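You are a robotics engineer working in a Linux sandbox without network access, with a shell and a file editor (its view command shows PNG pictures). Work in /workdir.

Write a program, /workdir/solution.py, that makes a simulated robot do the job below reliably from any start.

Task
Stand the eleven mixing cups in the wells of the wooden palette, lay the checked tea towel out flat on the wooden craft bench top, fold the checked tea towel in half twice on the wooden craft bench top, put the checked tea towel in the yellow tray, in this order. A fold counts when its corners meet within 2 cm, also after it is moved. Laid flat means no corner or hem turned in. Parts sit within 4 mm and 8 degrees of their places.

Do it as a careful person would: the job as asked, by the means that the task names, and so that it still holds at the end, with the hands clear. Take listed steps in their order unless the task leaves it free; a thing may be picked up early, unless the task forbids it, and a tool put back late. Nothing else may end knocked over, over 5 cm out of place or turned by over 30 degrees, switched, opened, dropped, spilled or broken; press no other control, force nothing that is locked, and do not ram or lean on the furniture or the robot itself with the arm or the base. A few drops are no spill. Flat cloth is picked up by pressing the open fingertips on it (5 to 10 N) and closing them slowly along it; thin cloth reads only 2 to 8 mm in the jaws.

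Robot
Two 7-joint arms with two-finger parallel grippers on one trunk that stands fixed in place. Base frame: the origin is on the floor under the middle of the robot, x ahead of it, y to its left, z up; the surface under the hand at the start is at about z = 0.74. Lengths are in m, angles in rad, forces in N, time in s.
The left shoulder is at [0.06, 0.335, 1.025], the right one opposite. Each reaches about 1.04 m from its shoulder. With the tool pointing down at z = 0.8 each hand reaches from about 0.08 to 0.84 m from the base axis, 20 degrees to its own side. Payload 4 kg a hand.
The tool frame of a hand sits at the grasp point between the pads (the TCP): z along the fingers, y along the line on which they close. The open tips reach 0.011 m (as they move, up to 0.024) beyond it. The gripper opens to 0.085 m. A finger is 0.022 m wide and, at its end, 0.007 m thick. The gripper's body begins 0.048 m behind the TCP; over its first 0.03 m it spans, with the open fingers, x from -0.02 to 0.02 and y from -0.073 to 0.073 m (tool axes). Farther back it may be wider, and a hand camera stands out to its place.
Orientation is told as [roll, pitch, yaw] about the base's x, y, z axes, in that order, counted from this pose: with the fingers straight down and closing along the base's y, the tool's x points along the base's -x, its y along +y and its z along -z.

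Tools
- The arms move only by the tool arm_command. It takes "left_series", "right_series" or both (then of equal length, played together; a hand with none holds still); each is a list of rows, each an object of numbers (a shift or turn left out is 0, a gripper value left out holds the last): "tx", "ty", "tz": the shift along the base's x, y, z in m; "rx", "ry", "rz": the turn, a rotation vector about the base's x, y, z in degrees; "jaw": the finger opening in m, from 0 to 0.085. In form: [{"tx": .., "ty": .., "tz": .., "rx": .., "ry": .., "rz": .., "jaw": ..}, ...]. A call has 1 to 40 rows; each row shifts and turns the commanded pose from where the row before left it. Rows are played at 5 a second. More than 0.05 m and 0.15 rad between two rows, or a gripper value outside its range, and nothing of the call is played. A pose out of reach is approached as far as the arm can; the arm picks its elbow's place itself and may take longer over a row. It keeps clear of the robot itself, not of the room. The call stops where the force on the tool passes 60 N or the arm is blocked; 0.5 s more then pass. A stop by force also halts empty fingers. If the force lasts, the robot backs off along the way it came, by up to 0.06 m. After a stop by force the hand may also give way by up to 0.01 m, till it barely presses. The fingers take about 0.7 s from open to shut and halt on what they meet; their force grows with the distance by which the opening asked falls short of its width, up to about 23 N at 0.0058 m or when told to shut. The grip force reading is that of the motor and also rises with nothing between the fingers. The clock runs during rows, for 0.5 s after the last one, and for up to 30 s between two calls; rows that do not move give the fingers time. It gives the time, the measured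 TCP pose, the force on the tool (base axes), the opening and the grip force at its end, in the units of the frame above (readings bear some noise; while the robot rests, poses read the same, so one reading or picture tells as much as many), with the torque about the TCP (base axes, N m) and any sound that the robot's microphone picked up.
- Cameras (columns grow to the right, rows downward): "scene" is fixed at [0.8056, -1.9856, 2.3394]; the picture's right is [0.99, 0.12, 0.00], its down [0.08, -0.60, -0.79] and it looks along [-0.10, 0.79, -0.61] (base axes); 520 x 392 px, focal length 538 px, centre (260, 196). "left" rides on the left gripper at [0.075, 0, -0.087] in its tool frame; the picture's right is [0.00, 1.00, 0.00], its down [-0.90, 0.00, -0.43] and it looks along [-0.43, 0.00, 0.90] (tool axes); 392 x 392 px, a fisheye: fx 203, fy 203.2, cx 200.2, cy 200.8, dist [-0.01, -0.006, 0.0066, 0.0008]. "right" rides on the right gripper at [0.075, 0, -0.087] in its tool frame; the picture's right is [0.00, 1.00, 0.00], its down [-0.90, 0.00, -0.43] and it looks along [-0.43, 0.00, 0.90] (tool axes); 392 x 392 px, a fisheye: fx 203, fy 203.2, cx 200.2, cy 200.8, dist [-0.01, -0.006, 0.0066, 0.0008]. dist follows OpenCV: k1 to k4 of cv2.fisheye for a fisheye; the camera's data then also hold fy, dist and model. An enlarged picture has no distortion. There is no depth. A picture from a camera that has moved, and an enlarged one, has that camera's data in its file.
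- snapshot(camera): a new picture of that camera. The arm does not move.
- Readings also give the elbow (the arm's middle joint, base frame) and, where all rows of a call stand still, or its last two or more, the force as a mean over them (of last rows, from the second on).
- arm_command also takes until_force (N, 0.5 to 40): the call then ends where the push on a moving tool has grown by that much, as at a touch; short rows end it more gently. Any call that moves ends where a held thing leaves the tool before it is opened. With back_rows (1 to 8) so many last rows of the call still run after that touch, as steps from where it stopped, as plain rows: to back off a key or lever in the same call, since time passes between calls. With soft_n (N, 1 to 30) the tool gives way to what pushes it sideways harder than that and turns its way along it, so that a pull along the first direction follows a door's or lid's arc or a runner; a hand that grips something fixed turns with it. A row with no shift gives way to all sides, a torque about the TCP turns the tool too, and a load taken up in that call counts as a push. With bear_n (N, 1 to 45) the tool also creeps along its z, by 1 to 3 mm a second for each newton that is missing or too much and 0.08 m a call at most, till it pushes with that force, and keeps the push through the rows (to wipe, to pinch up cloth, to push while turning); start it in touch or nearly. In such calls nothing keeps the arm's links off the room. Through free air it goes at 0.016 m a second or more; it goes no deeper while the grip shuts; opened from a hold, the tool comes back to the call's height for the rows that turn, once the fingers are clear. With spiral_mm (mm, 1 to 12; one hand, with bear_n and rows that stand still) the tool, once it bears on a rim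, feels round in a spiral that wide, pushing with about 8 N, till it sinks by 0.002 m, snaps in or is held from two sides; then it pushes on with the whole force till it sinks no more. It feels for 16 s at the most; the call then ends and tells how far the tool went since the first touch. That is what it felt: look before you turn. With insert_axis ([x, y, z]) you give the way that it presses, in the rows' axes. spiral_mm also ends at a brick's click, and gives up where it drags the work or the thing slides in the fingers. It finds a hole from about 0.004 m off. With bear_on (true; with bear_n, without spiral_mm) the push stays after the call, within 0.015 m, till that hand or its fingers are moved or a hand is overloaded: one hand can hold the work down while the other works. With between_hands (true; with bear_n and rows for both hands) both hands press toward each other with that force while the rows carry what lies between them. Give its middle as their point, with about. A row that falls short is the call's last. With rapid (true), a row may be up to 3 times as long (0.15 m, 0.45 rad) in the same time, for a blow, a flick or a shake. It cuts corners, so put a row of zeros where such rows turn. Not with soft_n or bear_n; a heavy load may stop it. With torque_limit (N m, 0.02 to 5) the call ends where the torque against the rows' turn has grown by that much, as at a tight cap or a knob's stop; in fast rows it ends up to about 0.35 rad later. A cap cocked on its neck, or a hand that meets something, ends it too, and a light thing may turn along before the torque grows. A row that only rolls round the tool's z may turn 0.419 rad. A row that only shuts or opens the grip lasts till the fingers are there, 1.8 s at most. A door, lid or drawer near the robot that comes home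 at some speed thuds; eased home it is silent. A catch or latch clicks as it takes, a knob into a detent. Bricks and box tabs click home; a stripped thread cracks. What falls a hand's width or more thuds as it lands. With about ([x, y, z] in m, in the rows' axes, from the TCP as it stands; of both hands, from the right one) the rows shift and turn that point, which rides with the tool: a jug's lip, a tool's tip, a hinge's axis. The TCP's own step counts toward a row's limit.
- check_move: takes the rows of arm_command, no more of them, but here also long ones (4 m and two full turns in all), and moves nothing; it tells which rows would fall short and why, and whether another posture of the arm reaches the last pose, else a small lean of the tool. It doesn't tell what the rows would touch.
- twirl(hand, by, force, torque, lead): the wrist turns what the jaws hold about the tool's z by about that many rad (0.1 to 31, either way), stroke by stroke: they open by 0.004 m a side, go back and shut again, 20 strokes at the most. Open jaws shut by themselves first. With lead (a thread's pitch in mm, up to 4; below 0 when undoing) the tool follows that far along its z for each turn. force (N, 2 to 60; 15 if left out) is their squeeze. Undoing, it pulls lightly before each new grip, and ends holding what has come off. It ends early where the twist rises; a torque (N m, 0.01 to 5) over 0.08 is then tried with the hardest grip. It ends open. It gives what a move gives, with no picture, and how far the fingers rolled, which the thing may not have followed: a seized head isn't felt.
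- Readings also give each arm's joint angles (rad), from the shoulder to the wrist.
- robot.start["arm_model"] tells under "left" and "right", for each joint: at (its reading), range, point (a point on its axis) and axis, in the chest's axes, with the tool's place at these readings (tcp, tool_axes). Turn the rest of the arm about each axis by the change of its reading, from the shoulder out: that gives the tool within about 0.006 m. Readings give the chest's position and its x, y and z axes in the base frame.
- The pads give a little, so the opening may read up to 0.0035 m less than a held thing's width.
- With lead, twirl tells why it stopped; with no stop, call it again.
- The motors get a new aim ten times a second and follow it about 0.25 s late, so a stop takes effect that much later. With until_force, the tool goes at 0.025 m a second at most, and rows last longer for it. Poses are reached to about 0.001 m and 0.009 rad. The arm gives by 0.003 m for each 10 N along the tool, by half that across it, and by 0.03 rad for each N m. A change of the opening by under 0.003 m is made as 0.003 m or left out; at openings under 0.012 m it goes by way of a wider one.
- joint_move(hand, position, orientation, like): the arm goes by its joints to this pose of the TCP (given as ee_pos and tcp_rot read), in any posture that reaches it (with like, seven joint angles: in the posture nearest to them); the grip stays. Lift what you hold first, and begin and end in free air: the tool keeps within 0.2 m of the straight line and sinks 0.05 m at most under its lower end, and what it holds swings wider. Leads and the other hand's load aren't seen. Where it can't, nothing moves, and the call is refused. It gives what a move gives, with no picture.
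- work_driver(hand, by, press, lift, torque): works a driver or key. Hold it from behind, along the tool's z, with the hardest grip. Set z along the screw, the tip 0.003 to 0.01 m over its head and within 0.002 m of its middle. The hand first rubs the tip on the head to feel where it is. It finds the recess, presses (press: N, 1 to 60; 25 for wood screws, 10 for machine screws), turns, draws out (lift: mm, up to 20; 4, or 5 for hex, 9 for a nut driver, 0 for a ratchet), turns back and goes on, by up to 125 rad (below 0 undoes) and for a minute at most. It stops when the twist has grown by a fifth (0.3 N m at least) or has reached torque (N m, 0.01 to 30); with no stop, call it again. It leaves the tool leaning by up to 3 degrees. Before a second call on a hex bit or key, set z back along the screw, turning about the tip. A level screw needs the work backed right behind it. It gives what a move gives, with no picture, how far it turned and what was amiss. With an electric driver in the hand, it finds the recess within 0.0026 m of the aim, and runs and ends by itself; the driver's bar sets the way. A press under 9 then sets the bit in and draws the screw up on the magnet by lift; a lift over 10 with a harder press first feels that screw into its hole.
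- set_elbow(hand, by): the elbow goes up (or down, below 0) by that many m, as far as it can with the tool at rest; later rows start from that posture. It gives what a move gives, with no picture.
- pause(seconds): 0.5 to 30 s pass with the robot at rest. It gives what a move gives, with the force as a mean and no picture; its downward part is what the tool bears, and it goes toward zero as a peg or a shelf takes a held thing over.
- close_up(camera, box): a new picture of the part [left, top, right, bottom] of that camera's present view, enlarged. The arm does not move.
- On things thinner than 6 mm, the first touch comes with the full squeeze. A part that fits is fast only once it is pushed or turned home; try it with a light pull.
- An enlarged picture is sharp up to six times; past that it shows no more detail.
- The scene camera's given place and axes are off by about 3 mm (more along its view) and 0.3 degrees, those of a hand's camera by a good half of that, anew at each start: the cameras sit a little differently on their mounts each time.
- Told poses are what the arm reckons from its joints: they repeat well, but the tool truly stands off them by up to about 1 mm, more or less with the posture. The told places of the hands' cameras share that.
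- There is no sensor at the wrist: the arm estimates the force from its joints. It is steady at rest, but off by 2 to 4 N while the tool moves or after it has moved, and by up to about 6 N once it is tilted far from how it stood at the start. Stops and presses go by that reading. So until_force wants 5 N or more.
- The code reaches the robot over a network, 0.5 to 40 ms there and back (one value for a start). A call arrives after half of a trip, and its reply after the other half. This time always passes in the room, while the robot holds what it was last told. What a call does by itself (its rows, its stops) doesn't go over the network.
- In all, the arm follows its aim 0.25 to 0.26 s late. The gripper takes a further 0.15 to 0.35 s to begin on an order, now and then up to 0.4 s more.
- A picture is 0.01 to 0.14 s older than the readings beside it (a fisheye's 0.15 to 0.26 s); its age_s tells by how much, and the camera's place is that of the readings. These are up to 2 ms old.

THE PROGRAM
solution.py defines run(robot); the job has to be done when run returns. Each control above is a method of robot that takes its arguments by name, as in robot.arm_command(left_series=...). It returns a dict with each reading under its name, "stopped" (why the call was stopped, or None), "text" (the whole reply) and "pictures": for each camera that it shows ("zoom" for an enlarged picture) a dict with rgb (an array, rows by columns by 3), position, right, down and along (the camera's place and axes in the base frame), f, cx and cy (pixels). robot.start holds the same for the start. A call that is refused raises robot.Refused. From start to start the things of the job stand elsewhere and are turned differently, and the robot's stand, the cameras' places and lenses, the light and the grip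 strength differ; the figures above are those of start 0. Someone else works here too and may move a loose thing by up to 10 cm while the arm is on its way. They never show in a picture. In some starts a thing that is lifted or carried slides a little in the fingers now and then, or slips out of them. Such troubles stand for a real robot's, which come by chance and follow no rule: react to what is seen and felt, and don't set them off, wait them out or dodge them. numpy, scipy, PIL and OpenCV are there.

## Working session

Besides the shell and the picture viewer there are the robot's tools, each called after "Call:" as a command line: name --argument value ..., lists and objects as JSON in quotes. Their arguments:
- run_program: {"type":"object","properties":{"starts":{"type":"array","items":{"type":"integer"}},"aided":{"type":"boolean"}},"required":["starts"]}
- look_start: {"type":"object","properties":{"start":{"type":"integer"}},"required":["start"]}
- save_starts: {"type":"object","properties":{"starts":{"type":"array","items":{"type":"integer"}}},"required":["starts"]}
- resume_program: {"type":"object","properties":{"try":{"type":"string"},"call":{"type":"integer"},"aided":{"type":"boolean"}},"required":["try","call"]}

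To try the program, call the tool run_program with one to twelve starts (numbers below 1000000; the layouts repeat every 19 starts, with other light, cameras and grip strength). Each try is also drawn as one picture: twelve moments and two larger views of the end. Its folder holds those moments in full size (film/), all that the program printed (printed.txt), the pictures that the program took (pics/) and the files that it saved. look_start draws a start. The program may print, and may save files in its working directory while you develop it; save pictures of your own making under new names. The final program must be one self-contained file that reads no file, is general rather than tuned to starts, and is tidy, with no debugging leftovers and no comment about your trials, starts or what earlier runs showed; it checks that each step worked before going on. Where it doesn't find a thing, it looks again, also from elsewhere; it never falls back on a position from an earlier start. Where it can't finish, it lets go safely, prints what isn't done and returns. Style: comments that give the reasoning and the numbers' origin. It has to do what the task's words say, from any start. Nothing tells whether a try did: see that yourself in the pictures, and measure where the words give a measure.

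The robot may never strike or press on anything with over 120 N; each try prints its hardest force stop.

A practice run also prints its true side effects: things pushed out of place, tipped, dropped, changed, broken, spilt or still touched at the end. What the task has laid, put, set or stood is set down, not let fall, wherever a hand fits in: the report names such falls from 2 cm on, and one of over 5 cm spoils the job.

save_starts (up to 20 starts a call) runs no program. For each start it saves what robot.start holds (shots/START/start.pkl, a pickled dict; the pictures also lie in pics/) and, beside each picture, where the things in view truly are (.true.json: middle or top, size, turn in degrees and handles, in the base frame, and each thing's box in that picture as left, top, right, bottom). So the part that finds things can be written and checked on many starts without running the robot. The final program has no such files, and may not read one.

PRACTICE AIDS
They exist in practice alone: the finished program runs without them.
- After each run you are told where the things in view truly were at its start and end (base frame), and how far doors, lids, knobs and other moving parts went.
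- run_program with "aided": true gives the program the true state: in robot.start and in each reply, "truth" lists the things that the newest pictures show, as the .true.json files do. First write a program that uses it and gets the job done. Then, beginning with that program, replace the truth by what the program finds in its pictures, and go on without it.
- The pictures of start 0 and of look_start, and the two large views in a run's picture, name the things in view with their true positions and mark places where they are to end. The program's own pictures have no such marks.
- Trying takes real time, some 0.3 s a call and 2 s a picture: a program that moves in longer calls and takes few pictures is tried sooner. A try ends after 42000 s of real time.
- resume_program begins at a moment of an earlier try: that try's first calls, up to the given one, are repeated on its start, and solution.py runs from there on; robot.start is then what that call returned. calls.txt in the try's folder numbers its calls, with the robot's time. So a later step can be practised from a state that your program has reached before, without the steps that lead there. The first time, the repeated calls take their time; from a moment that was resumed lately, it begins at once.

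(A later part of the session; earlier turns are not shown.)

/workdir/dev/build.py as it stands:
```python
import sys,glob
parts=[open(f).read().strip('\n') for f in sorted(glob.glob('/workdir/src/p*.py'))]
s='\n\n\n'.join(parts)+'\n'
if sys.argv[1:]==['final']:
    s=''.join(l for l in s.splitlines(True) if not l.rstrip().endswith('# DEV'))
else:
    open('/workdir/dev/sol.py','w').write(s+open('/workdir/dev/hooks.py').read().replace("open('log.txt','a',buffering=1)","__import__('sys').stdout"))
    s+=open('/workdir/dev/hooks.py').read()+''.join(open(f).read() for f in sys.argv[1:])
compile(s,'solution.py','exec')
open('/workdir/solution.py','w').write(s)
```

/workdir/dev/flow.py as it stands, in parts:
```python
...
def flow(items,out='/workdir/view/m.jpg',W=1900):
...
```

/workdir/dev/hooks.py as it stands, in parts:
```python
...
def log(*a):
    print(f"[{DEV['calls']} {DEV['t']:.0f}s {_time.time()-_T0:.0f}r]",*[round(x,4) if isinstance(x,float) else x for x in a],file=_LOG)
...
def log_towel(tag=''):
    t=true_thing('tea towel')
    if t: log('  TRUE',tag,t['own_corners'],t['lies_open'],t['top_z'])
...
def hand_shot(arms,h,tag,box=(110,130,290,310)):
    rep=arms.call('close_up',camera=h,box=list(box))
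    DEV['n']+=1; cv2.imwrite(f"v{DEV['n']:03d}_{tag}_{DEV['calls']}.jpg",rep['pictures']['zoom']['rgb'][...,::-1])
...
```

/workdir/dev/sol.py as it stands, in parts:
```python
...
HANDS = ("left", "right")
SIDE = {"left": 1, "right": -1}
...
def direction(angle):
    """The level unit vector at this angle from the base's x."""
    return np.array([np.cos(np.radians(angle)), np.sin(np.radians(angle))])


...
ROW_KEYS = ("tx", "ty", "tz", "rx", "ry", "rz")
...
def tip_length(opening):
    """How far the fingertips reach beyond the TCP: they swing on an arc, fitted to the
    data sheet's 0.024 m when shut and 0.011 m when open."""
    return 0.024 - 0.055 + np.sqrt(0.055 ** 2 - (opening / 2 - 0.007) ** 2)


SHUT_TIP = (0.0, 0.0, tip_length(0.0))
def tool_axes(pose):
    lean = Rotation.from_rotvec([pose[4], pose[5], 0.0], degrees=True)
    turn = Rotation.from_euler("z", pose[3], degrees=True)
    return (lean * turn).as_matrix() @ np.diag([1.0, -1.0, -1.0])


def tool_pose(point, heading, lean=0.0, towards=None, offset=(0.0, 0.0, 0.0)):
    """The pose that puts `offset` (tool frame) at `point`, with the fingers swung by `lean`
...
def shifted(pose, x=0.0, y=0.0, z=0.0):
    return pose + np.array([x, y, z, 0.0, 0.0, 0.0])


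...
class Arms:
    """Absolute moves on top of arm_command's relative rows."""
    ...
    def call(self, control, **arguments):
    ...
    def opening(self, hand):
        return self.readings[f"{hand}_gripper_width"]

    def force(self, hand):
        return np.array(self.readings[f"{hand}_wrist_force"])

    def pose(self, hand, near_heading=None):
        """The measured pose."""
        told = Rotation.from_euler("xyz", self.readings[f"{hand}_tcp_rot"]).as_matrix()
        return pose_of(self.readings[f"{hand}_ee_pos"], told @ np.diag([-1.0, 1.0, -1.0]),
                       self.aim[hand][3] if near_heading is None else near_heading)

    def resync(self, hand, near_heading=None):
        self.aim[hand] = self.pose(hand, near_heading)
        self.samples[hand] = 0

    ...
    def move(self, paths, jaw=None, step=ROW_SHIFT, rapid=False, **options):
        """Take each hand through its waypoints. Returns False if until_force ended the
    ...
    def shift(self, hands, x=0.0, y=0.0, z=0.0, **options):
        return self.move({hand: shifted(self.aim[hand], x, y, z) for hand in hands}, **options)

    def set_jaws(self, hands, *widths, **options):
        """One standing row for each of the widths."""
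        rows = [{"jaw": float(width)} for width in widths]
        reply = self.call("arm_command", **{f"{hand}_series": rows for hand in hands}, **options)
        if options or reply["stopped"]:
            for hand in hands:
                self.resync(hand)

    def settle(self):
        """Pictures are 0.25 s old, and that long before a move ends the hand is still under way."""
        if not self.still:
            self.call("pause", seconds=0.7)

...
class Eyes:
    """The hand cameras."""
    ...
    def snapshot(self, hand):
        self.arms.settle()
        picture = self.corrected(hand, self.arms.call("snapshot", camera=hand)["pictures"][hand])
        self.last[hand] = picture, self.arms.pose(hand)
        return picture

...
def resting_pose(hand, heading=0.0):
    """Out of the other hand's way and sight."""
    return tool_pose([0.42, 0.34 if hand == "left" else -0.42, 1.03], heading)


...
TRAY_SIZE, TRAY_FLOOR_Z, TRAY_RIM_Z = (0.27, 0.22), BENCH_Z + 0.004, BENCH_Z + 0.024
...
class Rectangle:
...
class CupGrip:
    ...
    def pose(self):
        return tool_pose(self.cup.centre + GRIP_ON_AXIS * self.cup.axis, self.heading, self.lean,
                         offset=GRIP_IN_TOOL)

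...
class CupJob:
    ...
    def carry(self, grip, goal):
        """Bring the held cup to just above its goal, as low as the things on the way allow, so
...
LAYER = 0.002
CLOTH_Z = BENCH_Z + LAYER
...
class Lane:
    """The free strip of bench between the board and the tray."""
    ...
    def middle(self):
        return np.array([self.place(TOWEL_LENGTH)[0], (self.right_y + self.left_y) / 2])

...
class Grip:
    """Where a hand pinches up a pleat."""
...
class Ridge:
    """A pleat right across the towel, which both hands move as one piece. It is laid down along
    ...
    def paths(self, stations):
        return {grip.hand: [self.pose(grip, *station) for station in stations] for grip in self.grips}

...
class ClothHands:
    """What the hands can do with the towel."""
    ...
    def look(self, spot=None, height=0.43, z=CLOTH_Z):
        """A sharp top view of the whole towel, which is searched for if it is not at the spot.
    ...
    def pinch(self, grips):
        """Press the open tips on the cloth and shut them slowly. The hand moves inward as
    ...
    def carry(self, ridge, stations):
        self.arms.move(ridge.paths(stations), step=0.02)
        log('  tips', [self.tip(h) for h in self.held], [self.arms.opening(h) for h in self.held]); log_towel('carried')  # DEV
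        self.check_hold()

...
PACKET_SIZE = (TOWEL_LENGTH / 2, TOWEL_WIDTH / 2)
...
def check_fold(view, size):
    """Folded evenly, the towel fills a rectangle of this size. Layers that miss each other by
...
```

```bash
cd /workdir; cut -c1-230 runs/019_start81/log.txt | grep -v "yellow tray\|follow"; python3 dev/flow.py 1.0 runs/019_start81/v*.jpg
```

```text
[9 181s 18r] look [([0.384, 0.135], 1, 0.08), ([0.677, 0.137], 0, 0.1), ([0.387, -0.26], 2, 0.12), ([0.679, -0.253], 1, 0.16)] hems [8.0, 6.0, 8.0, 6.0, 8.0, 6.0, 8.0, 6.0]
[9 181s 18r]   TRUE  [[0.387, -0.26, 0.742], [0.385, 0.135, 0.741], [0.676, 0.135, 0.744], [0.679, -0.254, 0.745]] 1.0 0.75
[9 181s 18r] == fold 1 -89.3415
[9 181s 18r]   middle [ 0.0014 -0.0031] 0.0299
[9 181s 18r]   middle [-0.0001  0.0013] 0.0593
[10 181s 21r]   ridge [('left', array([ 0.4254, -0.0612]), 0, 10), ('right', array([ 0.6393, -0.0612]), 180, 0)]
[13 194s 77r] pinched [('left', array([ 0.4254, -0.0612]), 0.002, array([ 1.2, -0.1,  9.4]), 0.7662), ('right', array([ 0.6393, -0.0612]), 0.002, array([-1.5, -0.4,  8.5]), 0.7655)]
[14 194s 92r]   lifted [0.002, 0.002]
[15 202s 171r]   tips [array([0.2541, 0.0668, 0.9555]), array([ 0.2552, -0.1472,  0.9533])] [0.002, 0.002]
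[15 202s 171r]   TRUE carried [[0.238, 0.105, 0.775], [0.259, 0.098, 0.77], [0.248, -0.182, 0.771], [0.233, -0.179, 0.776]] 0.09 0.969
[19 206s 240r]   tips [array([0.5339, 0.0671, 0.7604]), array([ 0.533 , -0.1472,  0.7571])] [0.002, 0.002]
[19 206s 240r]   TRUE carried [[0.357, 0.11, 0.744], [0.356, 0.107, 0.741], [0.356, -0.187, 0.741], [0.355, -0.179, 0.747]] 0.48 0.773
[29 214s 283r] look [([0.552, 0.107], 1, 0.06), ([0.549, -0.191], 0, 0.08), ([0.355, 0.11], 2, 0.09), ([0.354, -0.184], 1, 0.15)] hems [6.0, 4.0, 4.0, 6.0, 6.0, 4.0, 6.0, 4.0]
[29 214s 283r]   TRUE  [[0.358, 0.11, 0.744], [0.357, 0.107, 0.741], [0.356, -0.187, 0.741], [0.355, -0.179, 0.747]] 0.52 0.751
[29 214s 283r] RESULT [ 4. 10.] share 0.512 body [2. 3.] box [4. 6.]
[29 214s 283r]   middle [-0.0011  0.0002] 0.0861
[29 214s 283r] == fold 2 [-0.0039  0.0026]
[30 214s 286r]   ridge [('left', array([ 0.3833, -0.0375]), -181, -10), ('right', array([ 0.5135, -0.0389]), -1, 0)]
[33 234s 516r] pinched [('left', array([ 0.3833, -0.0375]), 0.0077, array([ 1.7, -0.9,  9.3]), 0.7681), ('right', array([ 0.5135, -0.0389]), 0.0059, array([ 0.6, -0.3,  8.4]), 0.7662)]
[34 235s 536r]   lifted [0.0055, 0.0033]
[35 240s 606r]   tips [array([ 0.3827, -0.2442,  0.8914]), array([ 0.5133, -0.2447,  0.8892])] [0.0053, 0.0033]
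[35 240s 606r]   TRUE carried [[0.353, -0.235, 0.771], [0.357, -0.24, 0.769], [0.357, -0.249, 0.77], [0.357, -0.257, 0.785]] 0.07 0.911
[38 244s 670r]   tips [array([ 0.3827, -0.0301,  0.76  ]), array([ 0.5126, -0.0296,  0.7569])] [0.0053, 0.0033]
[38 244s 670r]   TRUE carried [[0.354, -0.137, 0.741], [0.356, -0.144, 0.741], [0.356, -0.146, 0.742], [0.354, -0.136, 0.75]] 0.24 0.779
[41 248s 694r]   elbow left [ 0.0609  0.1468 -0.042 ]
[42 250s 698r]   !! set_elbow  left hand out of reach, approached as far as the arm can: row 1
[49 256s 713r] look [([0.547, -0.15], 0, 0.1), ([0.35, 0.004], 2, 0.11), ([0.547, -0.003], 1, 0.21), ([0.358, -0.144], 1, 0.23)] hems [3.0, 4.0, 3.5, 3.0, 2.5, 4.0]
[49 256s 713r]   TRUE  [[0.354, -0.137, 0.741], [0.356, -0.145, 0.741], [0.356, -0.146, 0.742], [0.354, -0.137, 0.749]] 0.26 0.76
[49 256s 713r] RESULT [ 1.  8. 12.] share 0.258 body [4. 0.] box [7. 4.]
[62 274s 759r]   elbow left [-0.0939 -0.1733 -0.0794]
[63 275s 761r]   !! set_elbow  left hand out of reach, approached as far as the arm can: row 1
[66 278s 767r]   elbow left [-0.0415 -0.168  -0.0399]
[67 279s 769r]   !! set_elbow  left hand out of reach, approached as far as the arm can: row 1
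[74 284s 781r] look [([0.547, -0.15], 0, 0.1), ([0.35, 0.004], 2, 0.11), ([0.547, -0.003], 1, 0.21), ([0.358, -0.144], 1, 0.24)] hems [3.0, 4.0, 3.5, 3.0, 2.5, 4.0]
[74 284s 781r]   TRUE  [[0.354, -0.137, 0.741], [0.356, -0.145, 0.741], [0.356, -0.146, 0.742], [0.354, -0.137, 0.749]] 0.26 0.76
[74 284s 781r] == carry
[75 284s 784r]   !! check_move  left hand would fall short: row 3 (row 3: the arm would meet the other arm; short by 0.024 m and 0.087 rad; another posture of the arm reaches the last pose) right hand would fall short: row 3 (row 
[76 284s 785r]   !! check_move  left hand would fall short: row 3, 4, 5, 6 (row 3: the arm would meet the other arm; short by 0.042 m and 0.175 rad; another posture of the arm reaches the last pose) right hand would fall short: ro
[77 284s 786r]   ridge [('left', array([ 0.385 , -0.0159]), -181, -10), ('right', array([ 0.5142, -0.0174]), -1, 0)]
[77 284s 786r]   elbow left [ 0.0099 -0.0818 -0.0083]
[78 286s 791r]   !! set_elbow  left hand out of reach, approached as far as the arm can: row 1
[81 296s 842r] pinched [('left', array([ 0.385 , -0.0159]), 0.0064, array([4.3, 2.2, 8.3]), 0.7677), ('right', array([ 0.5142, -0.0174]), 0.0033, array([-0.8,  1.6,  7.9]), 0.7665)]
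[82 297s 853r]   lifted [0.0053, 0.0033]
[84 299s 885r]   tips [array([0.3824, 0.1208, 0.793 ]), array([0.5101, 0.1216, 0.7901])] [0.0053, 0.0033]
[84 299s 885r]   TRUE carried [[0.348, 0.02, 0.741], [0.348, 0.022, 0.744], [0.349, 0.02, 0.747], [0.344, 0.052, 0.773]] 0.19 0.819
[86 301s 909r]   tips [array([0.3827, 0.2014, 0.7603]), array([0.5104, 0.203 , 0.758 ])] [0.0053, 0.0033]
[86 301s 909r]   TRUE carried [[0.349, 0.086, 0.745], [0.35, 0.089, 0.747], [0.351, 0.09, 0.748], [0.346, 0.127, 0.753]] 0.22 0.786
[95 311s 956r] look [([0.54, 0.091], 0, 0.2), ([0.533, 0.231], 0, 0.26), ([0.35, 0.233], 1, 0.28)] hems [2.5]
[95 311s 956r]   TRUE  [[0.347, 0.087, 0.745], [0.348, 0.09, 0.747], [0.349, 0.09, 0.748], [0.344, 0.126, 0.752]] 0.26 0.77
[95 311s 956r] in tray by -0.032
[95 311s 956r] RESULT [ 1.  5. 40.] share 0.244 body [-3. -2.] box [-0.  2.]
[96 312s 958r]   elbow left [-0.0139 -0.1243 -0.0241]
[97 314s 961r]   !! set_elbow  left hand out of reach, approached as far as the arm can: row 1
[100 318s 970r]   elbow left [-0.0402 -0.1658 -0.0387]
[101 319s 972r]   !! set_elbow  left hand out of reach, approached as far as the arm can: row 1
[110 329s 1016r]   elbow left [-0.06   -0.1924 -0.0933]
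[111 330s 1018r]   !! set_elbow  left hand out of reach, approached as far as the arm can: row 1
[114 333s 1026r]   elbow left [-0.0079 -0.1668 -0.0409]
[115 334s 1029r]   !! set_elbow  left hand out of reach, approached as far as the arm can: row 1
[122 338s 1047r] look [([0.61, 0.173], 0, 0.2), ([0.571, 0.309], 0, 0.26), ([0.392, 0.271], 1, 0.27)] hems [2.5]
[122 338s 1047r]   TRUE  [[0.422, 0.127, 0.745], [0.422, 0.13, 0.747], [0.423, 0.13, 0.748], [0.411, 0.163, 0.753]] 0.26 0.77
[122 338s 1047r] in tray by -0.0303
[122 338s 1047r] RESULT [ 1.  4. 38.] share 0.244 body [-2. -2.] box [1. 2.]
(1182, 1879, 3)
```

View /workdir/view/m.jpg

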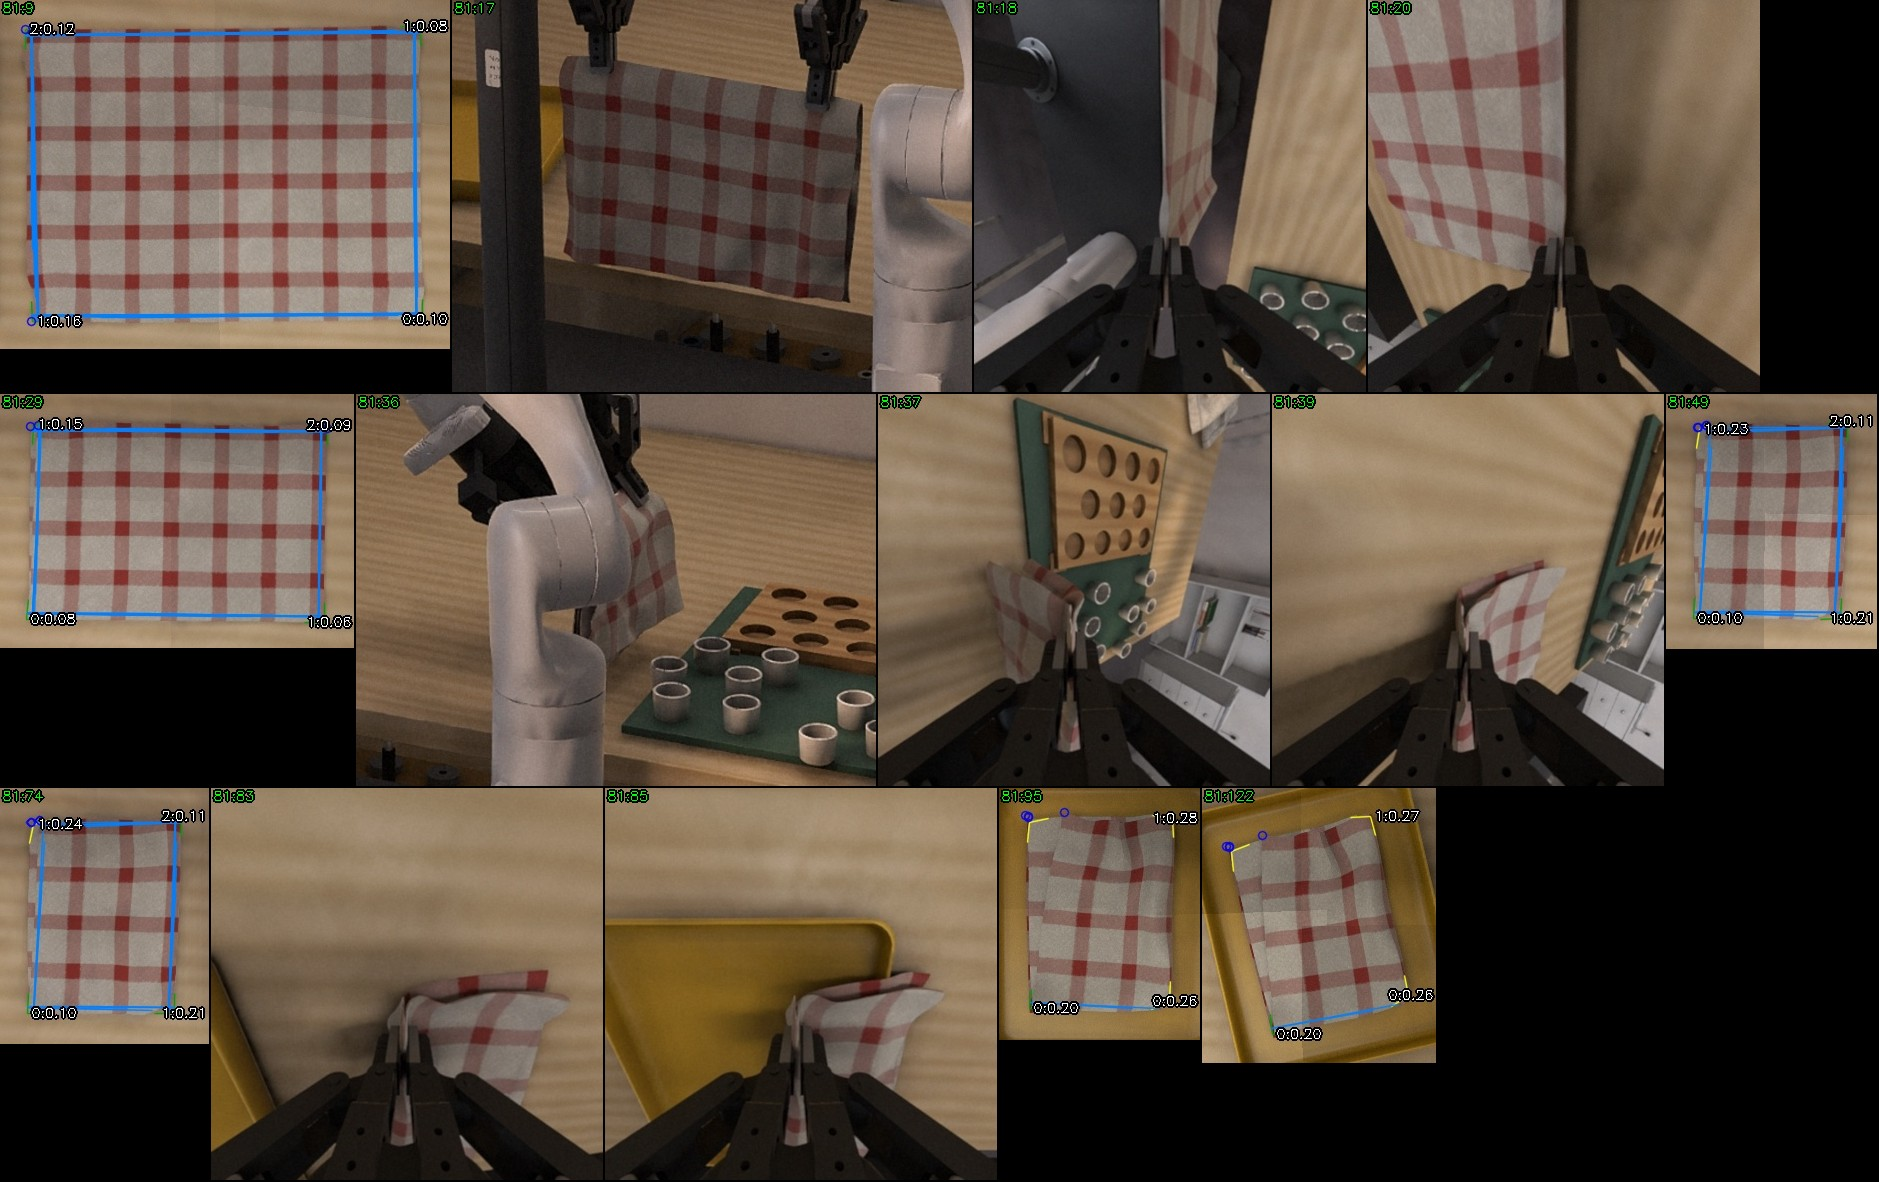

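```bash
cd /workdir; grep -n "" runs/019_start81/calls.txt | sed -n '1,2p;184,192p' | cut -c1-100; wc -l runs/019_start81/calls.txt; grep "yellow tray" runs/019_start81/log.txt | cut -c1-150
cat > dev/y6.py <<'E'

# carry experiments on the packet of 019_start81
def side(arms,tag,h='left',box=(110,150,290,330)): arms.settle(); hand_shot(arms,h,tag,box); log_towel(tag)
def setup(robot):
    global _T0
    _T0=_time.time()
    eyes=Eyes(Arms(robot)); arms=eyes.arms
    for h in HANDS: arms.resync(h,-90*SIDE[h]*0.5); eyes.snapshot(h)
    lane=Lane(0.297,-0.294,Rectangle(np.array([0.45,0.166]),0,TRAY_SIZE)); return ClothHands(eyes,lane),arms
def run(robot):
    import traceback
    try: experiment(*setup(robot))
    except Trouble as t: log('TROUBLE',t)
    except Exception: log('CRASH',traceback.format_exc())
E
cat > dev/e1.py <<'E'
def wedge(ridge,y,z,w):
    # poses with the lower pad's edge at (y,z) for an opening w
    P={}
    for g in ridge.grips:
        p=ridge.pose(g,(ridge.middle[0],y),z); A=tool_axes(p); up=A[:,1]*np.sign(A[2,1])
        P[g.hand]=shifted(p,*(up*w/2+A[:,2]*(tip_length(0)-tip_length(w))))
    return P
def experiment(hands,arms):
    arms.move({'right':resting_pose('right',0)},rapid=True)
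    p=tool_pose([0.30,0.0,0.765],-180,-25,offset=SHUT_TIP)
    arms.move({'left':shifted(p,z=0.08)},jaw=0.085,rapid=True); arms.move({'left':p}); side(arms,'side',box=(120,200,280,360))
    G=[Grip('left',np.array([0.385,0.003]),direction(180),np.zeros(2),0.03,heading=-182,lean=-10),Grip('right',np.array([0.514,-0.002]),direction(0),np.zeros(2),0.03,heading=-2,lean=0)]
    R=Ridge(G,direction(88),45); w=0.03
    arms.move(wedge(R,0.03,0.07,w),jaw=w,rapid=True); arms.move(wedge(R,0.02,0.02,w)); 
    log(arms.move(wedge(R,0.015,0.0055,w),until_force=6),[arms.force(h) for h in HANDS]); side(arms,'down')
    arms.move(wedge(R,-0.025,0.0055,w),step=0.008); side(arms,'in'); side(arms,'in','right')
    for w2 in(0.02,0.01,0.0): arms.move(wedge(R,-0.025,0.0065,w2),jaw=w2)
    arms.set_jaws(HANDS,0); log('w',[arms.opening(h) for h in HANDS],[arms.force(h) for h in HANDS]); side(arms,'shut')
    x=R.middle[0]; arms.move(R.paths([((x,-0.025),0.05),((x,0.14),0.055)]),step=0.02); side(arms,'over'); log([arms.opening(h) for h in HANDS])
E
python3 dev/build.py dev/y6.py dev/e1.py
```

```text
1:1 0.1 s snapshot
2:2 0.1 s snapshot
184:184 283.9 s snapshot
185:185 284.1 s close_up
186:186 284.1 s close_up
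187:187 284.2 s close_up
188:188 284.2 s close_up
189:189 284.6 s check_move
190:190 284.6 s check_move
191:191 284.7 s check_move
192:192 286.0 s set_elbow
236 runs/019_start81/calls.txt
[53 262s 728r] yellow tray Rectangle(centre=array([0.5026, 0.3578]), angle=13.182965278625488, size=(0.26970016479492187, 0.2193599853515625))
[66 278s 767r] yellow tray Rectangle(centre=array([0.4469, 0.1668]), angle=0.0, size=(0.2685, 0.21900001525878907))
[100 318s 970r] yellow tray Rectangle(centre=array([0.4469, 0.1668]), angle=0.0, size=(0.26999993896484376, 0.21899996948242187))
[114 333s 1026r] yellow tray Rectangle(centre=array([0.5022, 0.228 ]), angle=13.182964324951172, size=(0.2696080627441406, 0.21922842407226562))
```

Call:
resume_program --try "019_start81" --call 163 --aided true

```text
start 81: the program ran to its end; ended at 264 s after 5 calls; force stops 0; side effects: towel tray was pushed out of place; picture: runs/020_start81/film.png
truly, at the start (base frame, m): mixing cup middle [0.368, -0.331, 0.764], turned -90.0 degrees; mixing cup middle [0.368, -0.397, 0.764], turned -90.0 degrees; mixing cup middle [0.336, -0.478, 0.764], turned -91.0 degrees; mixing cup middle [0.368, -0.529, 0.764], turned -90.0 degrees; mixing cup middle [0.422, -0.309, 0.764], turned -26.0 degrees; mixing cup middle [0.428, -0.379, 0.764], turned -16.0 degrees; mixing cup middle [0.416, -0.549, 0.764], turned 102.0 degrees; mixing cup middle [0.48, -0.331, 0.764], turned -90.0 degrees; mixing cup middle [0.48, -0.397, 0.764], turned -90.0 degrees; mixing cup middle [0.417, -0.488, 0.764], turned 96.0 degrees; mixing cup middle [0.48, -0.529, 0.764], turned -90.0 degrees; checked tea towel middle [0.54, -0.084, 0.758], its own corners [[0.523, -0.113, 0.741], [0.479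, 0.004, 0.741], [0.54, 0.028, 0.741], [0.642, -0.193, 0.741]], 28% lying open; wooden craft bench top top [0.695, -0.105, 0.74], turned -90.0 degrees; towel tray top [0.502, 0.22, 0.744], turned -77.0 degrees; yellow tray middle [0.502, 0.22, 0.752], turned -77.0 degrees; cup board middle [0.51, -0.43, 0.748], turned -90.0 degrees
truly, at the end (base frame, m): mixing cup middle [0.368, -0.331, 0.764], turned -90.0 degrees; mixing cup middle [0.368, -0.397, 0.764], turned -90.0 degrees; mixing cup middle [0.336, -0.478, 0.764], turned -91.0 degrees; mixing cup middle [0.368, -0.529, 0.764], turned -90.0 degrees; mixing cup middle [0.422, -0.309, 0.764], turned -26.0 degrees; mixing cup middle [0.428, -0.379, 0.764], turned -16.0 degrees; mixing cup middle [0.416, -0.549, 0.764], turned 102.0 degrees; mixing cup middle [0.48, -0.331, 0.764], turned -90.0 degrees; mixing cup middle [0.48, -0.397, 0.764], turned -90.0 degrees; mixing cup middle [0.417, -0.488, 0.764], turned 96.0 degrees; mixing cup middle [0.48, -0.529, 0.764], turned -90.0 degrees; checked tea towel middle [0.448, -0.074, 0.745], its own corners [[0.354, -0.137, 0.741], [0.356, -0.145, 0.741], [0.356, -0.146, 0.742], [0.354, -0.137, 0.749]], 26% lying open; wooden craft bench top top [0.695, -0.105, 0.74], turned -90.0 degrees; towel tray top [0.5, 0.355, 0.744], turned -77.0 degrees; cup board middle [0.51, -0.43, 0.748], turned -90.0 degrees; wooden palette middle [0.6, -0.43, 0.758], turned -90.0 degrees
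```

```bash
cd /workdir && cat > dev/last.sh <<'E'
d=$(ls -d /workdir/runs/* | tail -1); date; echo $d; cut -c1-${W:-200} $d/log.txt | grep -v "yellow tray\|follow\|elbow"; python3 /workdir/dev/flow.py ${1:-0.9} $d/v*.jpg
E
sh dev/last.sh
```

```text
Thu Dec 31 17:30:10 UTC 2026
/workdir/runs/020_start81
[5 264s 26r]   !! arm_command  left hand out of reach, approached as far as the arm can: row 2 (row 2: the arm would meet the robot's body; short by 0.039 m and 0.0 rad)
[5 264s 26r] TROUBLE left hand out of reach, approached as far as the arm can: row 2 (row 2: the arm would meet the robot's body; short by 0.039 m and 0.0 rad)[ WARN:0@0.008] global loadsave.cpp:275 findDecoder imread_('/workdir/runs/020_start81/v*.jpg'): can't open/read file: check file path/integrity
Traceback (most recent call last):
  File "/workdir/dev/flow.py", line 24, in <module>
    flow(items)
    ~~~~^^^^^^^
  File "/workdir/dev/flow.py", line 9, in flow
    rows=[r for r in rows if r]; M=np.zeros((sum(max(i.shape[0] for i in r)+2 for r in rows),max(sum(i.shape[1]+2 for i in r) for r in rows),3),np.uint8); y=0
                                                                                             ~~~^^^^^^^^^^^^^^^^^^^^^^^^^^^^^^^^^^^^^^^^^^^^
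ValueError: max() iterable argument is empty
```

View /workdir/view/m.jpg

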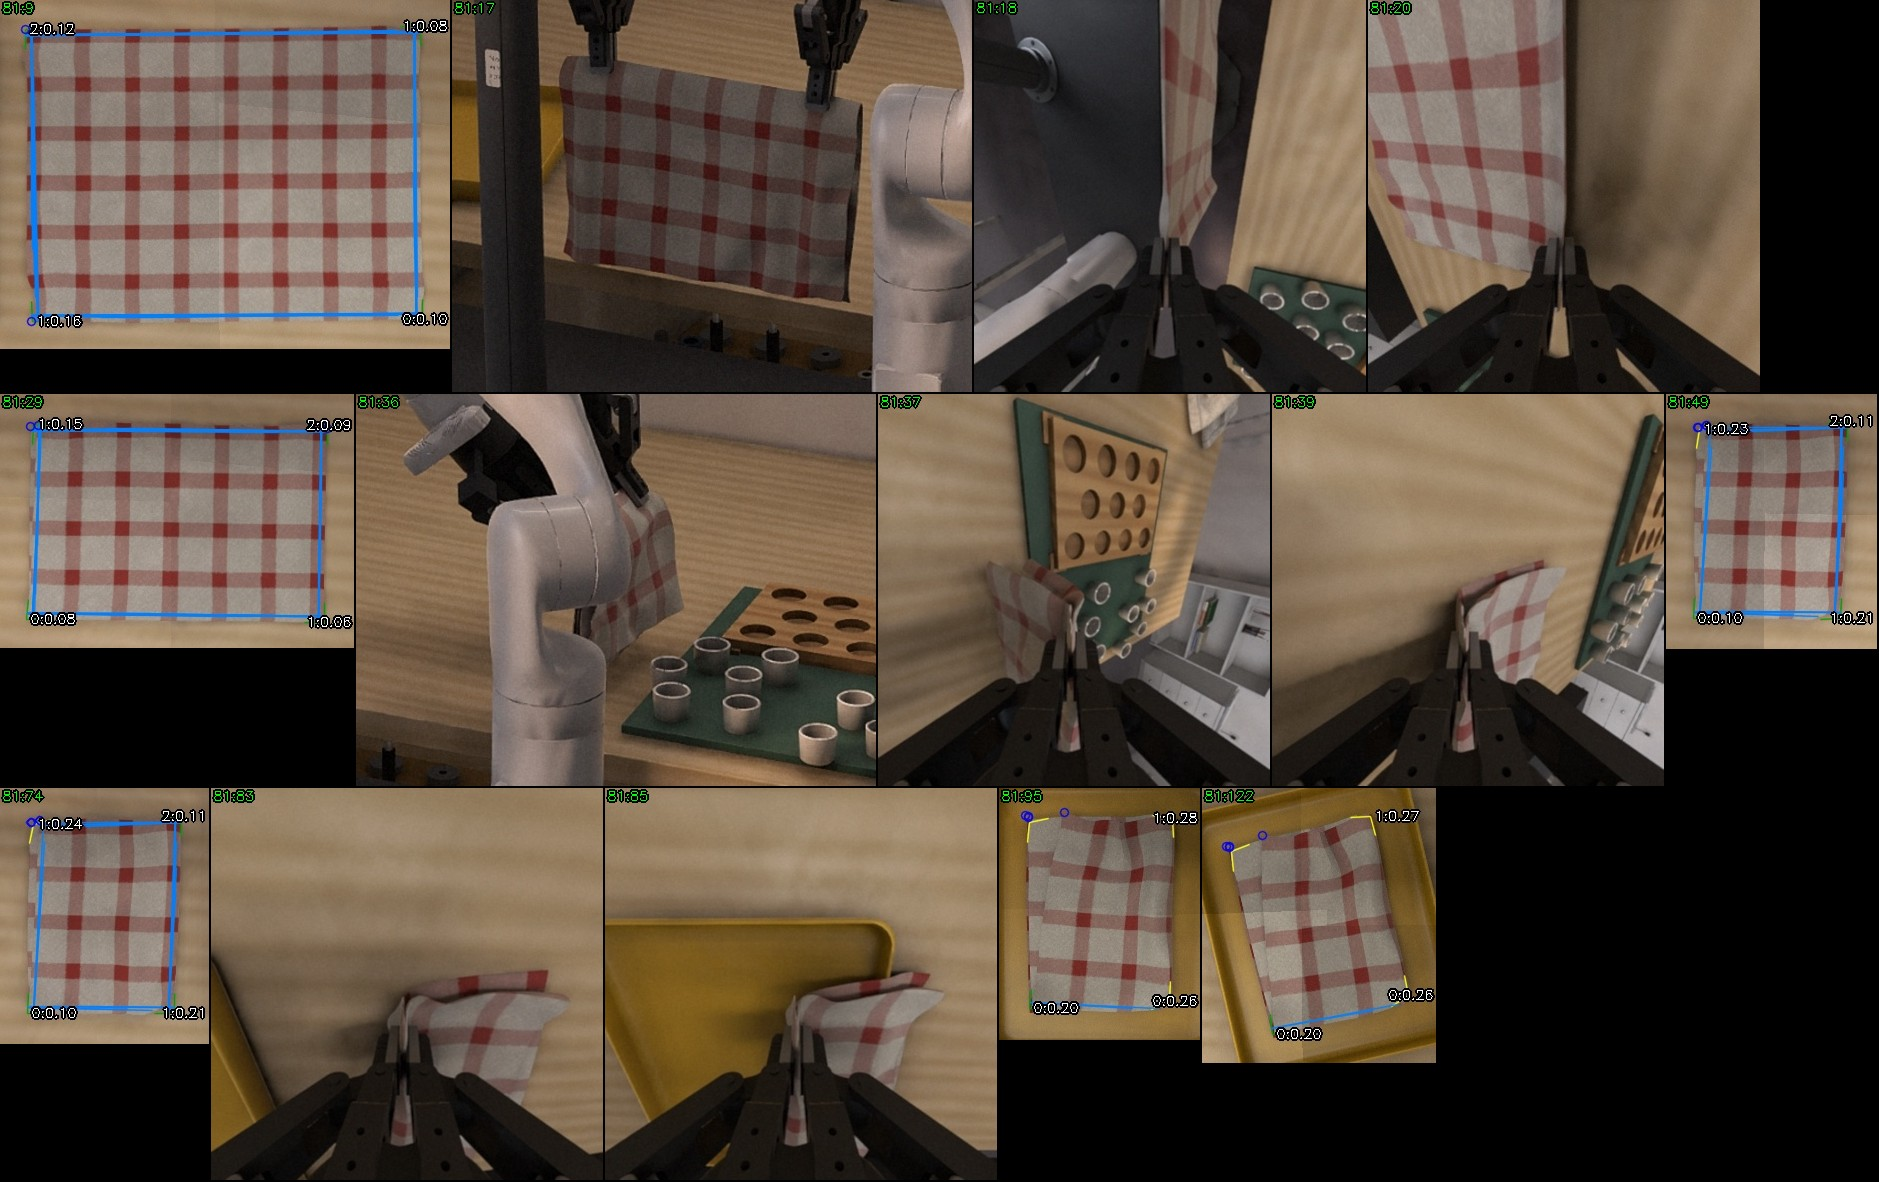

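```bash
cd /workdir && sed -i 's/tool_pose(\[0.30,0.0,0.765\],-180,-25/tool_pose([0.30,0.0,0.765],-180,-8/' dev/e1.py && python3 dev/build.py dev/y6.py dev/e1.py
```

```text
(no output)
```

Call:
resume_program --try "019_start81" --call 163 --aided true

```text
start 81: the program ran to its end; ended at 287 s after 24 calls; force stops 0; side effects: towel tray was pushed out of place; cup towel is still touched; picture: runs/021_start81/film.png
truly, at the start (base frame, m): mixing cup middle [0.368, -0.331, 0.764], turned -90.0 degrees; mixing cup middle [0.368, -0.397, 0.764], turned -90.0 degrees; mixing cup middle [0.336, -0.478, 0.764], turned -91.0 degrees; mixing cup middle [0.368, -0.529, 0.764], turned -90.0 degrees; mixing cup middle [0.422, -0.309, 0.764], turned -26.0 degrees; mixing cup middle [0.428, -0.379, 0.764], turned -16.0 degrees; mixing cup middle [0.416, -0.549, 0.764], turned 102.0 degrees; mixing cup middle [0.48, -0.331, 0.764], turned -90.0 degrees; mixing cup middle [0.48, -0.397, 0.764], turned -90.0 degrees; mixing cup middle [0.417, -0.488, 0.764], turned 96.0 degrees; mixing cup middle [0.48, -0.529, 0.764], turned -90.0 degrees; checked tea towel middle [0.54, -0.084, 0.758], its own corners [[0.523, -0.113, 0.741], [0.479, 0.004, 0.741], [0.54, 0.028, 0.741], [0.642, -0.193, 0.741]], 28% lying open; wooden craft bench top top [0.695, -0.105, 0.74], turned -90.0 degrees; towel tray top [0.502, 0.22, 0.744], turned -77.0 degrees; yellow tray middle [0.502, 0.22, 0.752], turned -77.0 degrees; cup board middle [0.51, -0.43, 0.748], turned -90.0 degrees
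truly, at the end (base frame, m): mixing cup middle [0.368, -0.331, 0.764], turned -90.0 degrees; mixing cup middle [0.368, -0.397, 0.764], turned -90.0 degrees; mixing cup middle [0.336, -0.478, 0.764], turned -91.0 degrees; mixing cup middle [0.368, -0.529, 0.764], turned -90.0 degrees; mixing cup middle [0.422, -0.309, 0.764], turned -26.0 degrees; mixing cup middle [0.428, -0.379, 0.764], turned -16.0 degrees; mixing cup middle [0.416, -0.549, 0.764], turned 102.0 degrees; mixing cup middle [0.48, -0.331, 0.764], turned -90.0 degrees; mixing cup middle [0.48, -0.397, 0.764], turned -90.0 degrees; mixing cup middle [0.417, -0.488, 0.764], turned 96.0 degrees; mixing cup middle [0.48, -0.529, 0.764], turned -90.0 degrees; checked tea towel middle [0.419, -0.01, 0.756], its own corners [[0.312, -0.039, 0.741], [0.313, -0.046, 0.741], [0.314, -0.046, 0.743], [0.317, -0.029, 0.75]], 20% lying open; wooden craft bench top top [0.695, -0.105, 0.74], turned -90.0 degrees; towel tray top [0.5, 0.355, 0.744], turned -77.0 degrees; yellow tray middle [0.5, 0.355, 0.752], turned -77.0 degrees; camera stand board middle [0.645, -0.105, 0.434], turned 90.0 degrees
```

```bash
cd /workdir && sh dev/last.sh 0.8
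```

```text
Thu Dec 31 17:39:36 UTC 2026
/workdir/runs/021_start81
[7 266s 31r]   TRUE side [[0.354, -0.137, 0.741], [0.356, -0.145, 0.741], [0.356, -0.146, 0.742], [0.354, -0.137, 0.749]] 0.26 0.76
[11 274s 57r] True [array([ 4. , -2.9,  0.9]), array([-0.7, -0.2,  0.6])]
[13 275s 62r]   TRUE down [[0.354, -0.137, 0.741], [0.356, -0.145, 0.741], [0.356, -0.146, 0.742], [0.354, -0.137, 0.749]] 0.26 0.76
[16 278s 96r]   TRUE in [[0.352, -0.146, 0.741], [0.354, -0.154, 0.741], [0.354, -0.155, 0.742], [0.353, -0.146, 0.749]] 0.25 0.768
[17 278s 98r]   TRUE in [[0.352, -0.146, 0.741], [0.354, -0.154, 0.741], [0.354, -0.155, 0.742], [0.353, -0.146, 0.749]] 0.25 0.768
[21 282s 184r] w [0.0084, 0.0079] [array([ 3.1, -5.3,  4.6]), array([-2.8, -0.2,  2.1])]
[23 283s 211r]   TRUE shut [[0.353, -0.148, 0.741], [0.355, -0.155, 0.741], [0.356, -0.156, 0.742], [0.356, -0.142, 0.749]] 0.26 0.761
[24 286s 274r]   !! arm_command stopped in row 10 (left hand): the arm was blocked (upper arm on something outside); the commanded pose is now
[24 286s 274r] TROUBLE stopped in row 10 (left hand): the arm was blocked (upper arm on something outside); the commanded pose is now the measured one
(316, 1580, 3)
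```

View /workdir/view/m.jpg

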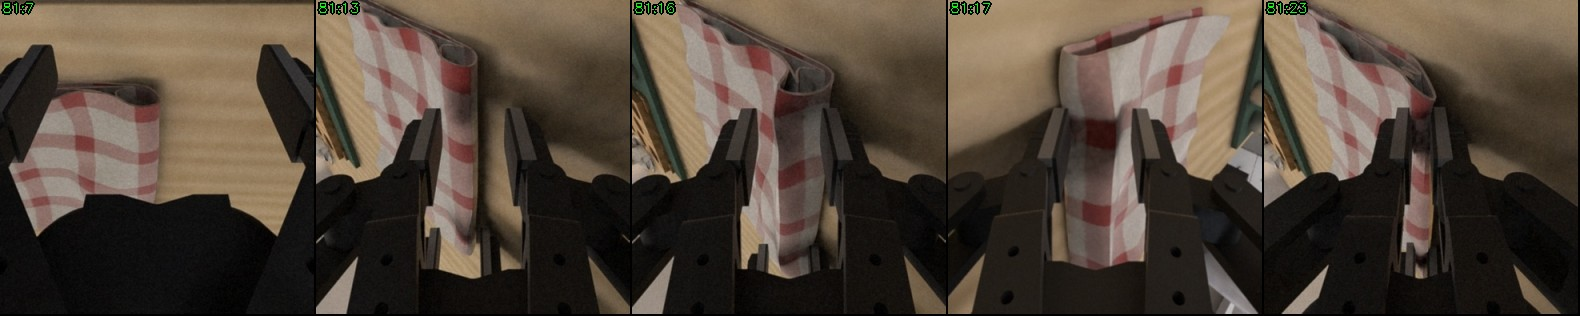

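```bash
cd /workdir
cat > dev/e2.py <<'E'
def experiment(hands,arms):
    w=0.085
    G=[Grip('left',np.array([0.385,-0.068]),direction(180),np.zeros(2),w,heading=-182,lean=-10,top=0.008),Grip('right',np.array([0.514,-0.074]),direction(0),np.zeros(2),w,heading=-2,lean=0,top=0.008)]
    R=Ridge(G,direction(88),0)
    hands.pinch(G); side(arms,'up',box=(80,120,320,360))
    m=R.middle; hands.carry(R,[(m,0.08),(m+[0,0.06],0.08)]); side(arms,'up',box=(80,120,320,360)); side(arms,'up','right',box=(80,120,320,360))
    hands.carry(R,[(m+[0,0.06],0.02),(m+[0,0.06],0.009)]); side(arms,'down',box=(80,120,320,360))
    W=np.linspace(0.016,0.085,12); S={}
    for h in HANDS:
        z=tool_axes(arms.aim[h])[:,2]; S[h+'_series']=[{'tz':-0.0001}]*4+[dict(zip(ROW_KEYS,((0.0001-d)*z).tolist()),jaw=float(j)) for j,d in zip(W[1:],np.diff(tip_length(W)))]
    arms.call('arm_command',**S,bear_n=6)
    for h in HANDS: arms.resync(h)
    side(arms,'open',box=(80,120,320,360)); hands.held.clear(); arms.shift(HANDS,z=0.08)
    check_fold(hands.look(m+[0,0.06],0.3,CLOTH_Z+3*LAYER),PACKET_SIZE)
E
python3 dev/build.py dev/y6.py dev/e2.py
```

```text
(no output)
```

Call:
resume_program --try "019_start81" --call 163 --aided true

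```text
start 81: the program ran to its end; ended at 298 s after 27 calls; force stops 0; side effects: towel tray was pushed out of place; picture: runs/022_start81/film.png
truly, at the start (base frame, m): mixing cup middle [0.368, -0.331, 0.764], turned -90.0 degrees; mixing cup middle [0.368, -0.397, 0.764], turned -90.0 degrees; mixing cup middle [0.336, -0.478, 0.764], turned -91.0 degrees; mixing cup middle [0.368, -0.529, 0.764], turned -90.0 degrees; mixing cup middle [0.422, -0.309, 0.764], turned -26.0 degrees; mixing cup middle [0.428, -0.379, 0.764], turned -16.0 degrees; mixing cup middle [0.416, -0.549, 0.764], turned 102.0 degrees; mixing cup middle [0.48, -0.331, 0.764], turned -90.0 degrees; mixing cup middle [0.48, -0.397, 0.764], turned -90.0 degrees; mixing cup middle [0.417, -0.488, 0.764], turned 96.0 degrees; mixing cup middle [0.48, -0.529, 0.764], turned -90.0 degrees; checked tea towel middle [0.54, -0.084, 0.758], its own corners [[0.523, -0.113, 0.741], [0.479, 0.004, 0.741], [0.54, 0.028, 0.741], [0.642, -0.193, 0.741]], 28% lying open; wooden craft bench top top [0.695, -0.105, 0.74], turned -90.0 degrees; towel tray top [0.502, 0.22, 0.744], turned -77.0 degrees; yellow tray middle [0.502, 0.22, 0.752], turned -77.0 degrees; cup board middle [0.51, -0.43, 0.748], turned -90.0 degrees
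truly, at the end (base frame, m): mixing cup middle [0.368, -0.331, 0.764], turned -90.0 degrees; mixing cup middle [0.368, -0.397, 0.764], turned -90.0 degrees; mixing cup middle [0.336, -0.478, 0.764], turned -91.0 degrees; mixing cup middle [0.368, -0.529, 0.764], turned -90.0 degrees; mixing cup middle [0.422, -0.309, 0.764], turned -26.0 degrees; mixing cup middle [0.428, -0.379, 0.764], turned -16.0 degrees; mixing cup middle [0.48, -0.331, 0.764], turned -90.0 degrees; mixing cup middle [0.48, -0.397, 0.764], turned -90.0 degrees; mixing cup middle [0.417, -0.488, 0.764], turned 96.0 degrees; checked tea towel middle [0.449, -0.026, 0.748], its own corners [[0.355, -0.056, 0.743], [0.356, -0.059, 0.741], [0.354, -0.089, 0.743], [0.356, -0.076, 0.761]], 24% lying open; wooden craft bench top top [0.695, -0.105, 0.74], turned -90.0 degrees; towel tray top [0.5, 0.355, 0.744], turned -77.0 degrees; yellow tray middle [0.5, 0.355, 0.752], turned -77.0 degrees; cup board middle [0.51, -0.43, 0.748], turned -90.0 degrees; wooden palette middle [0.6, -0.43, 0.758], turned -90.0 degrees
```

```bash
cd /workdir && sh dev/last.sh 0.8
```

```text
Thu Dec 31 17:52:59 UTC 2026
/workdir/runs/022_start81
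[5 276s 398r] pinched [('left', array([ 0.385, -0.068]), 0.0084, array([ 5.7, -0.2,  9.9]), 0.7704), ('right', array([ 0.514, -0.074]), 0.0073, array([-1.1,  0.3,  8.7]), 0.7678)]
[6 278s 444r]   lifted [0.0079, 0.0048]
[8 279s 475r]   TRUE up [[0.356, -0.103, 0.741], [0.357, -0.107, 0.741], [0.358, -0.106, 0.743], [0.358, -0.094, 0.746]] 0.14 0.799
[9 281s 528r]   tips [array([ 0.3855, -0.0092,  0.8228]), array([ 0.5138, -0.0128,  0.8194])] [0.0079, 0.0048]
[9 281s 528r]   TRUE carried [[0.356, -0.021, 0.776], [0.357, -0.023, 0.777], [0.356, -0.033, 0.785], [0.359, -0.031, 0.798]] 0.09 0.86
[11 282s 554r]   TRUE up [[0.356, -0.019, 0.776], [0.357, -0.022, 0.777], [0.356, -0.032, 0.784], [0.359, -0.032, 0.798]] 0.09 0.86
[12 282s 556r]   TRUE up [[0.356, -0.019, 0.776], [0.357, -0.021, 0.777], [0.356, -0.032, 0.784], [0.359, -0.032, 0.798]] 0.09 0.86
[13 284s 582r]   tips [array([ 0.3858, -0.0094,  0.7535]), array([ 0.5143, -0.0135,  0.7503])] [0.0079, 0.0048]
[13 284s 582r]   TRUE carried [[0.358, -0.019, 0.742], [0.359, -0.021, 0.741], [0.357, -0.05, 0.741], [0.359, -0.041, 0.753]] 0.15 0.791
[15 285s 605r]   TRUE down [[0.358, -0.019, 0.742], [0.359, -0.021, 0.741], [0.357, -0.05, 0.741], [0.359, -0.04, 0.753]] 0.14 0.79
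[18 291s 678r]   TRUE open [[0.355, -0.055, 0.742], [0.356, -0.058, 0.741], [0.354, -0.087, 0.741], [0.357, -0.074, 0.76]] 0.24 0.771
[27 298s 704r] look [([0.542, 0.046], 1, 0.19), ([0.545, -0.096], 0, 0.19), ([0.357, 0.042], 2, 0.26), ([0.356, -0.086], 1, 0.31)] hems [3.0, 3.0, 4.0]
[27 298s 704r]   TRUE  [[0.355, -0.056, 0.743], [0.356, -0.059, 0.741], [0.354, -0.089, 0.743], [0.356, -0.076, 0.761]] 0.24 0.771
[27 298s 704r] RESULT [ 4. 26. 33.] share 0.235 body [-9. -1.] box [-3.  6.]
(316, 1740, 3)
```

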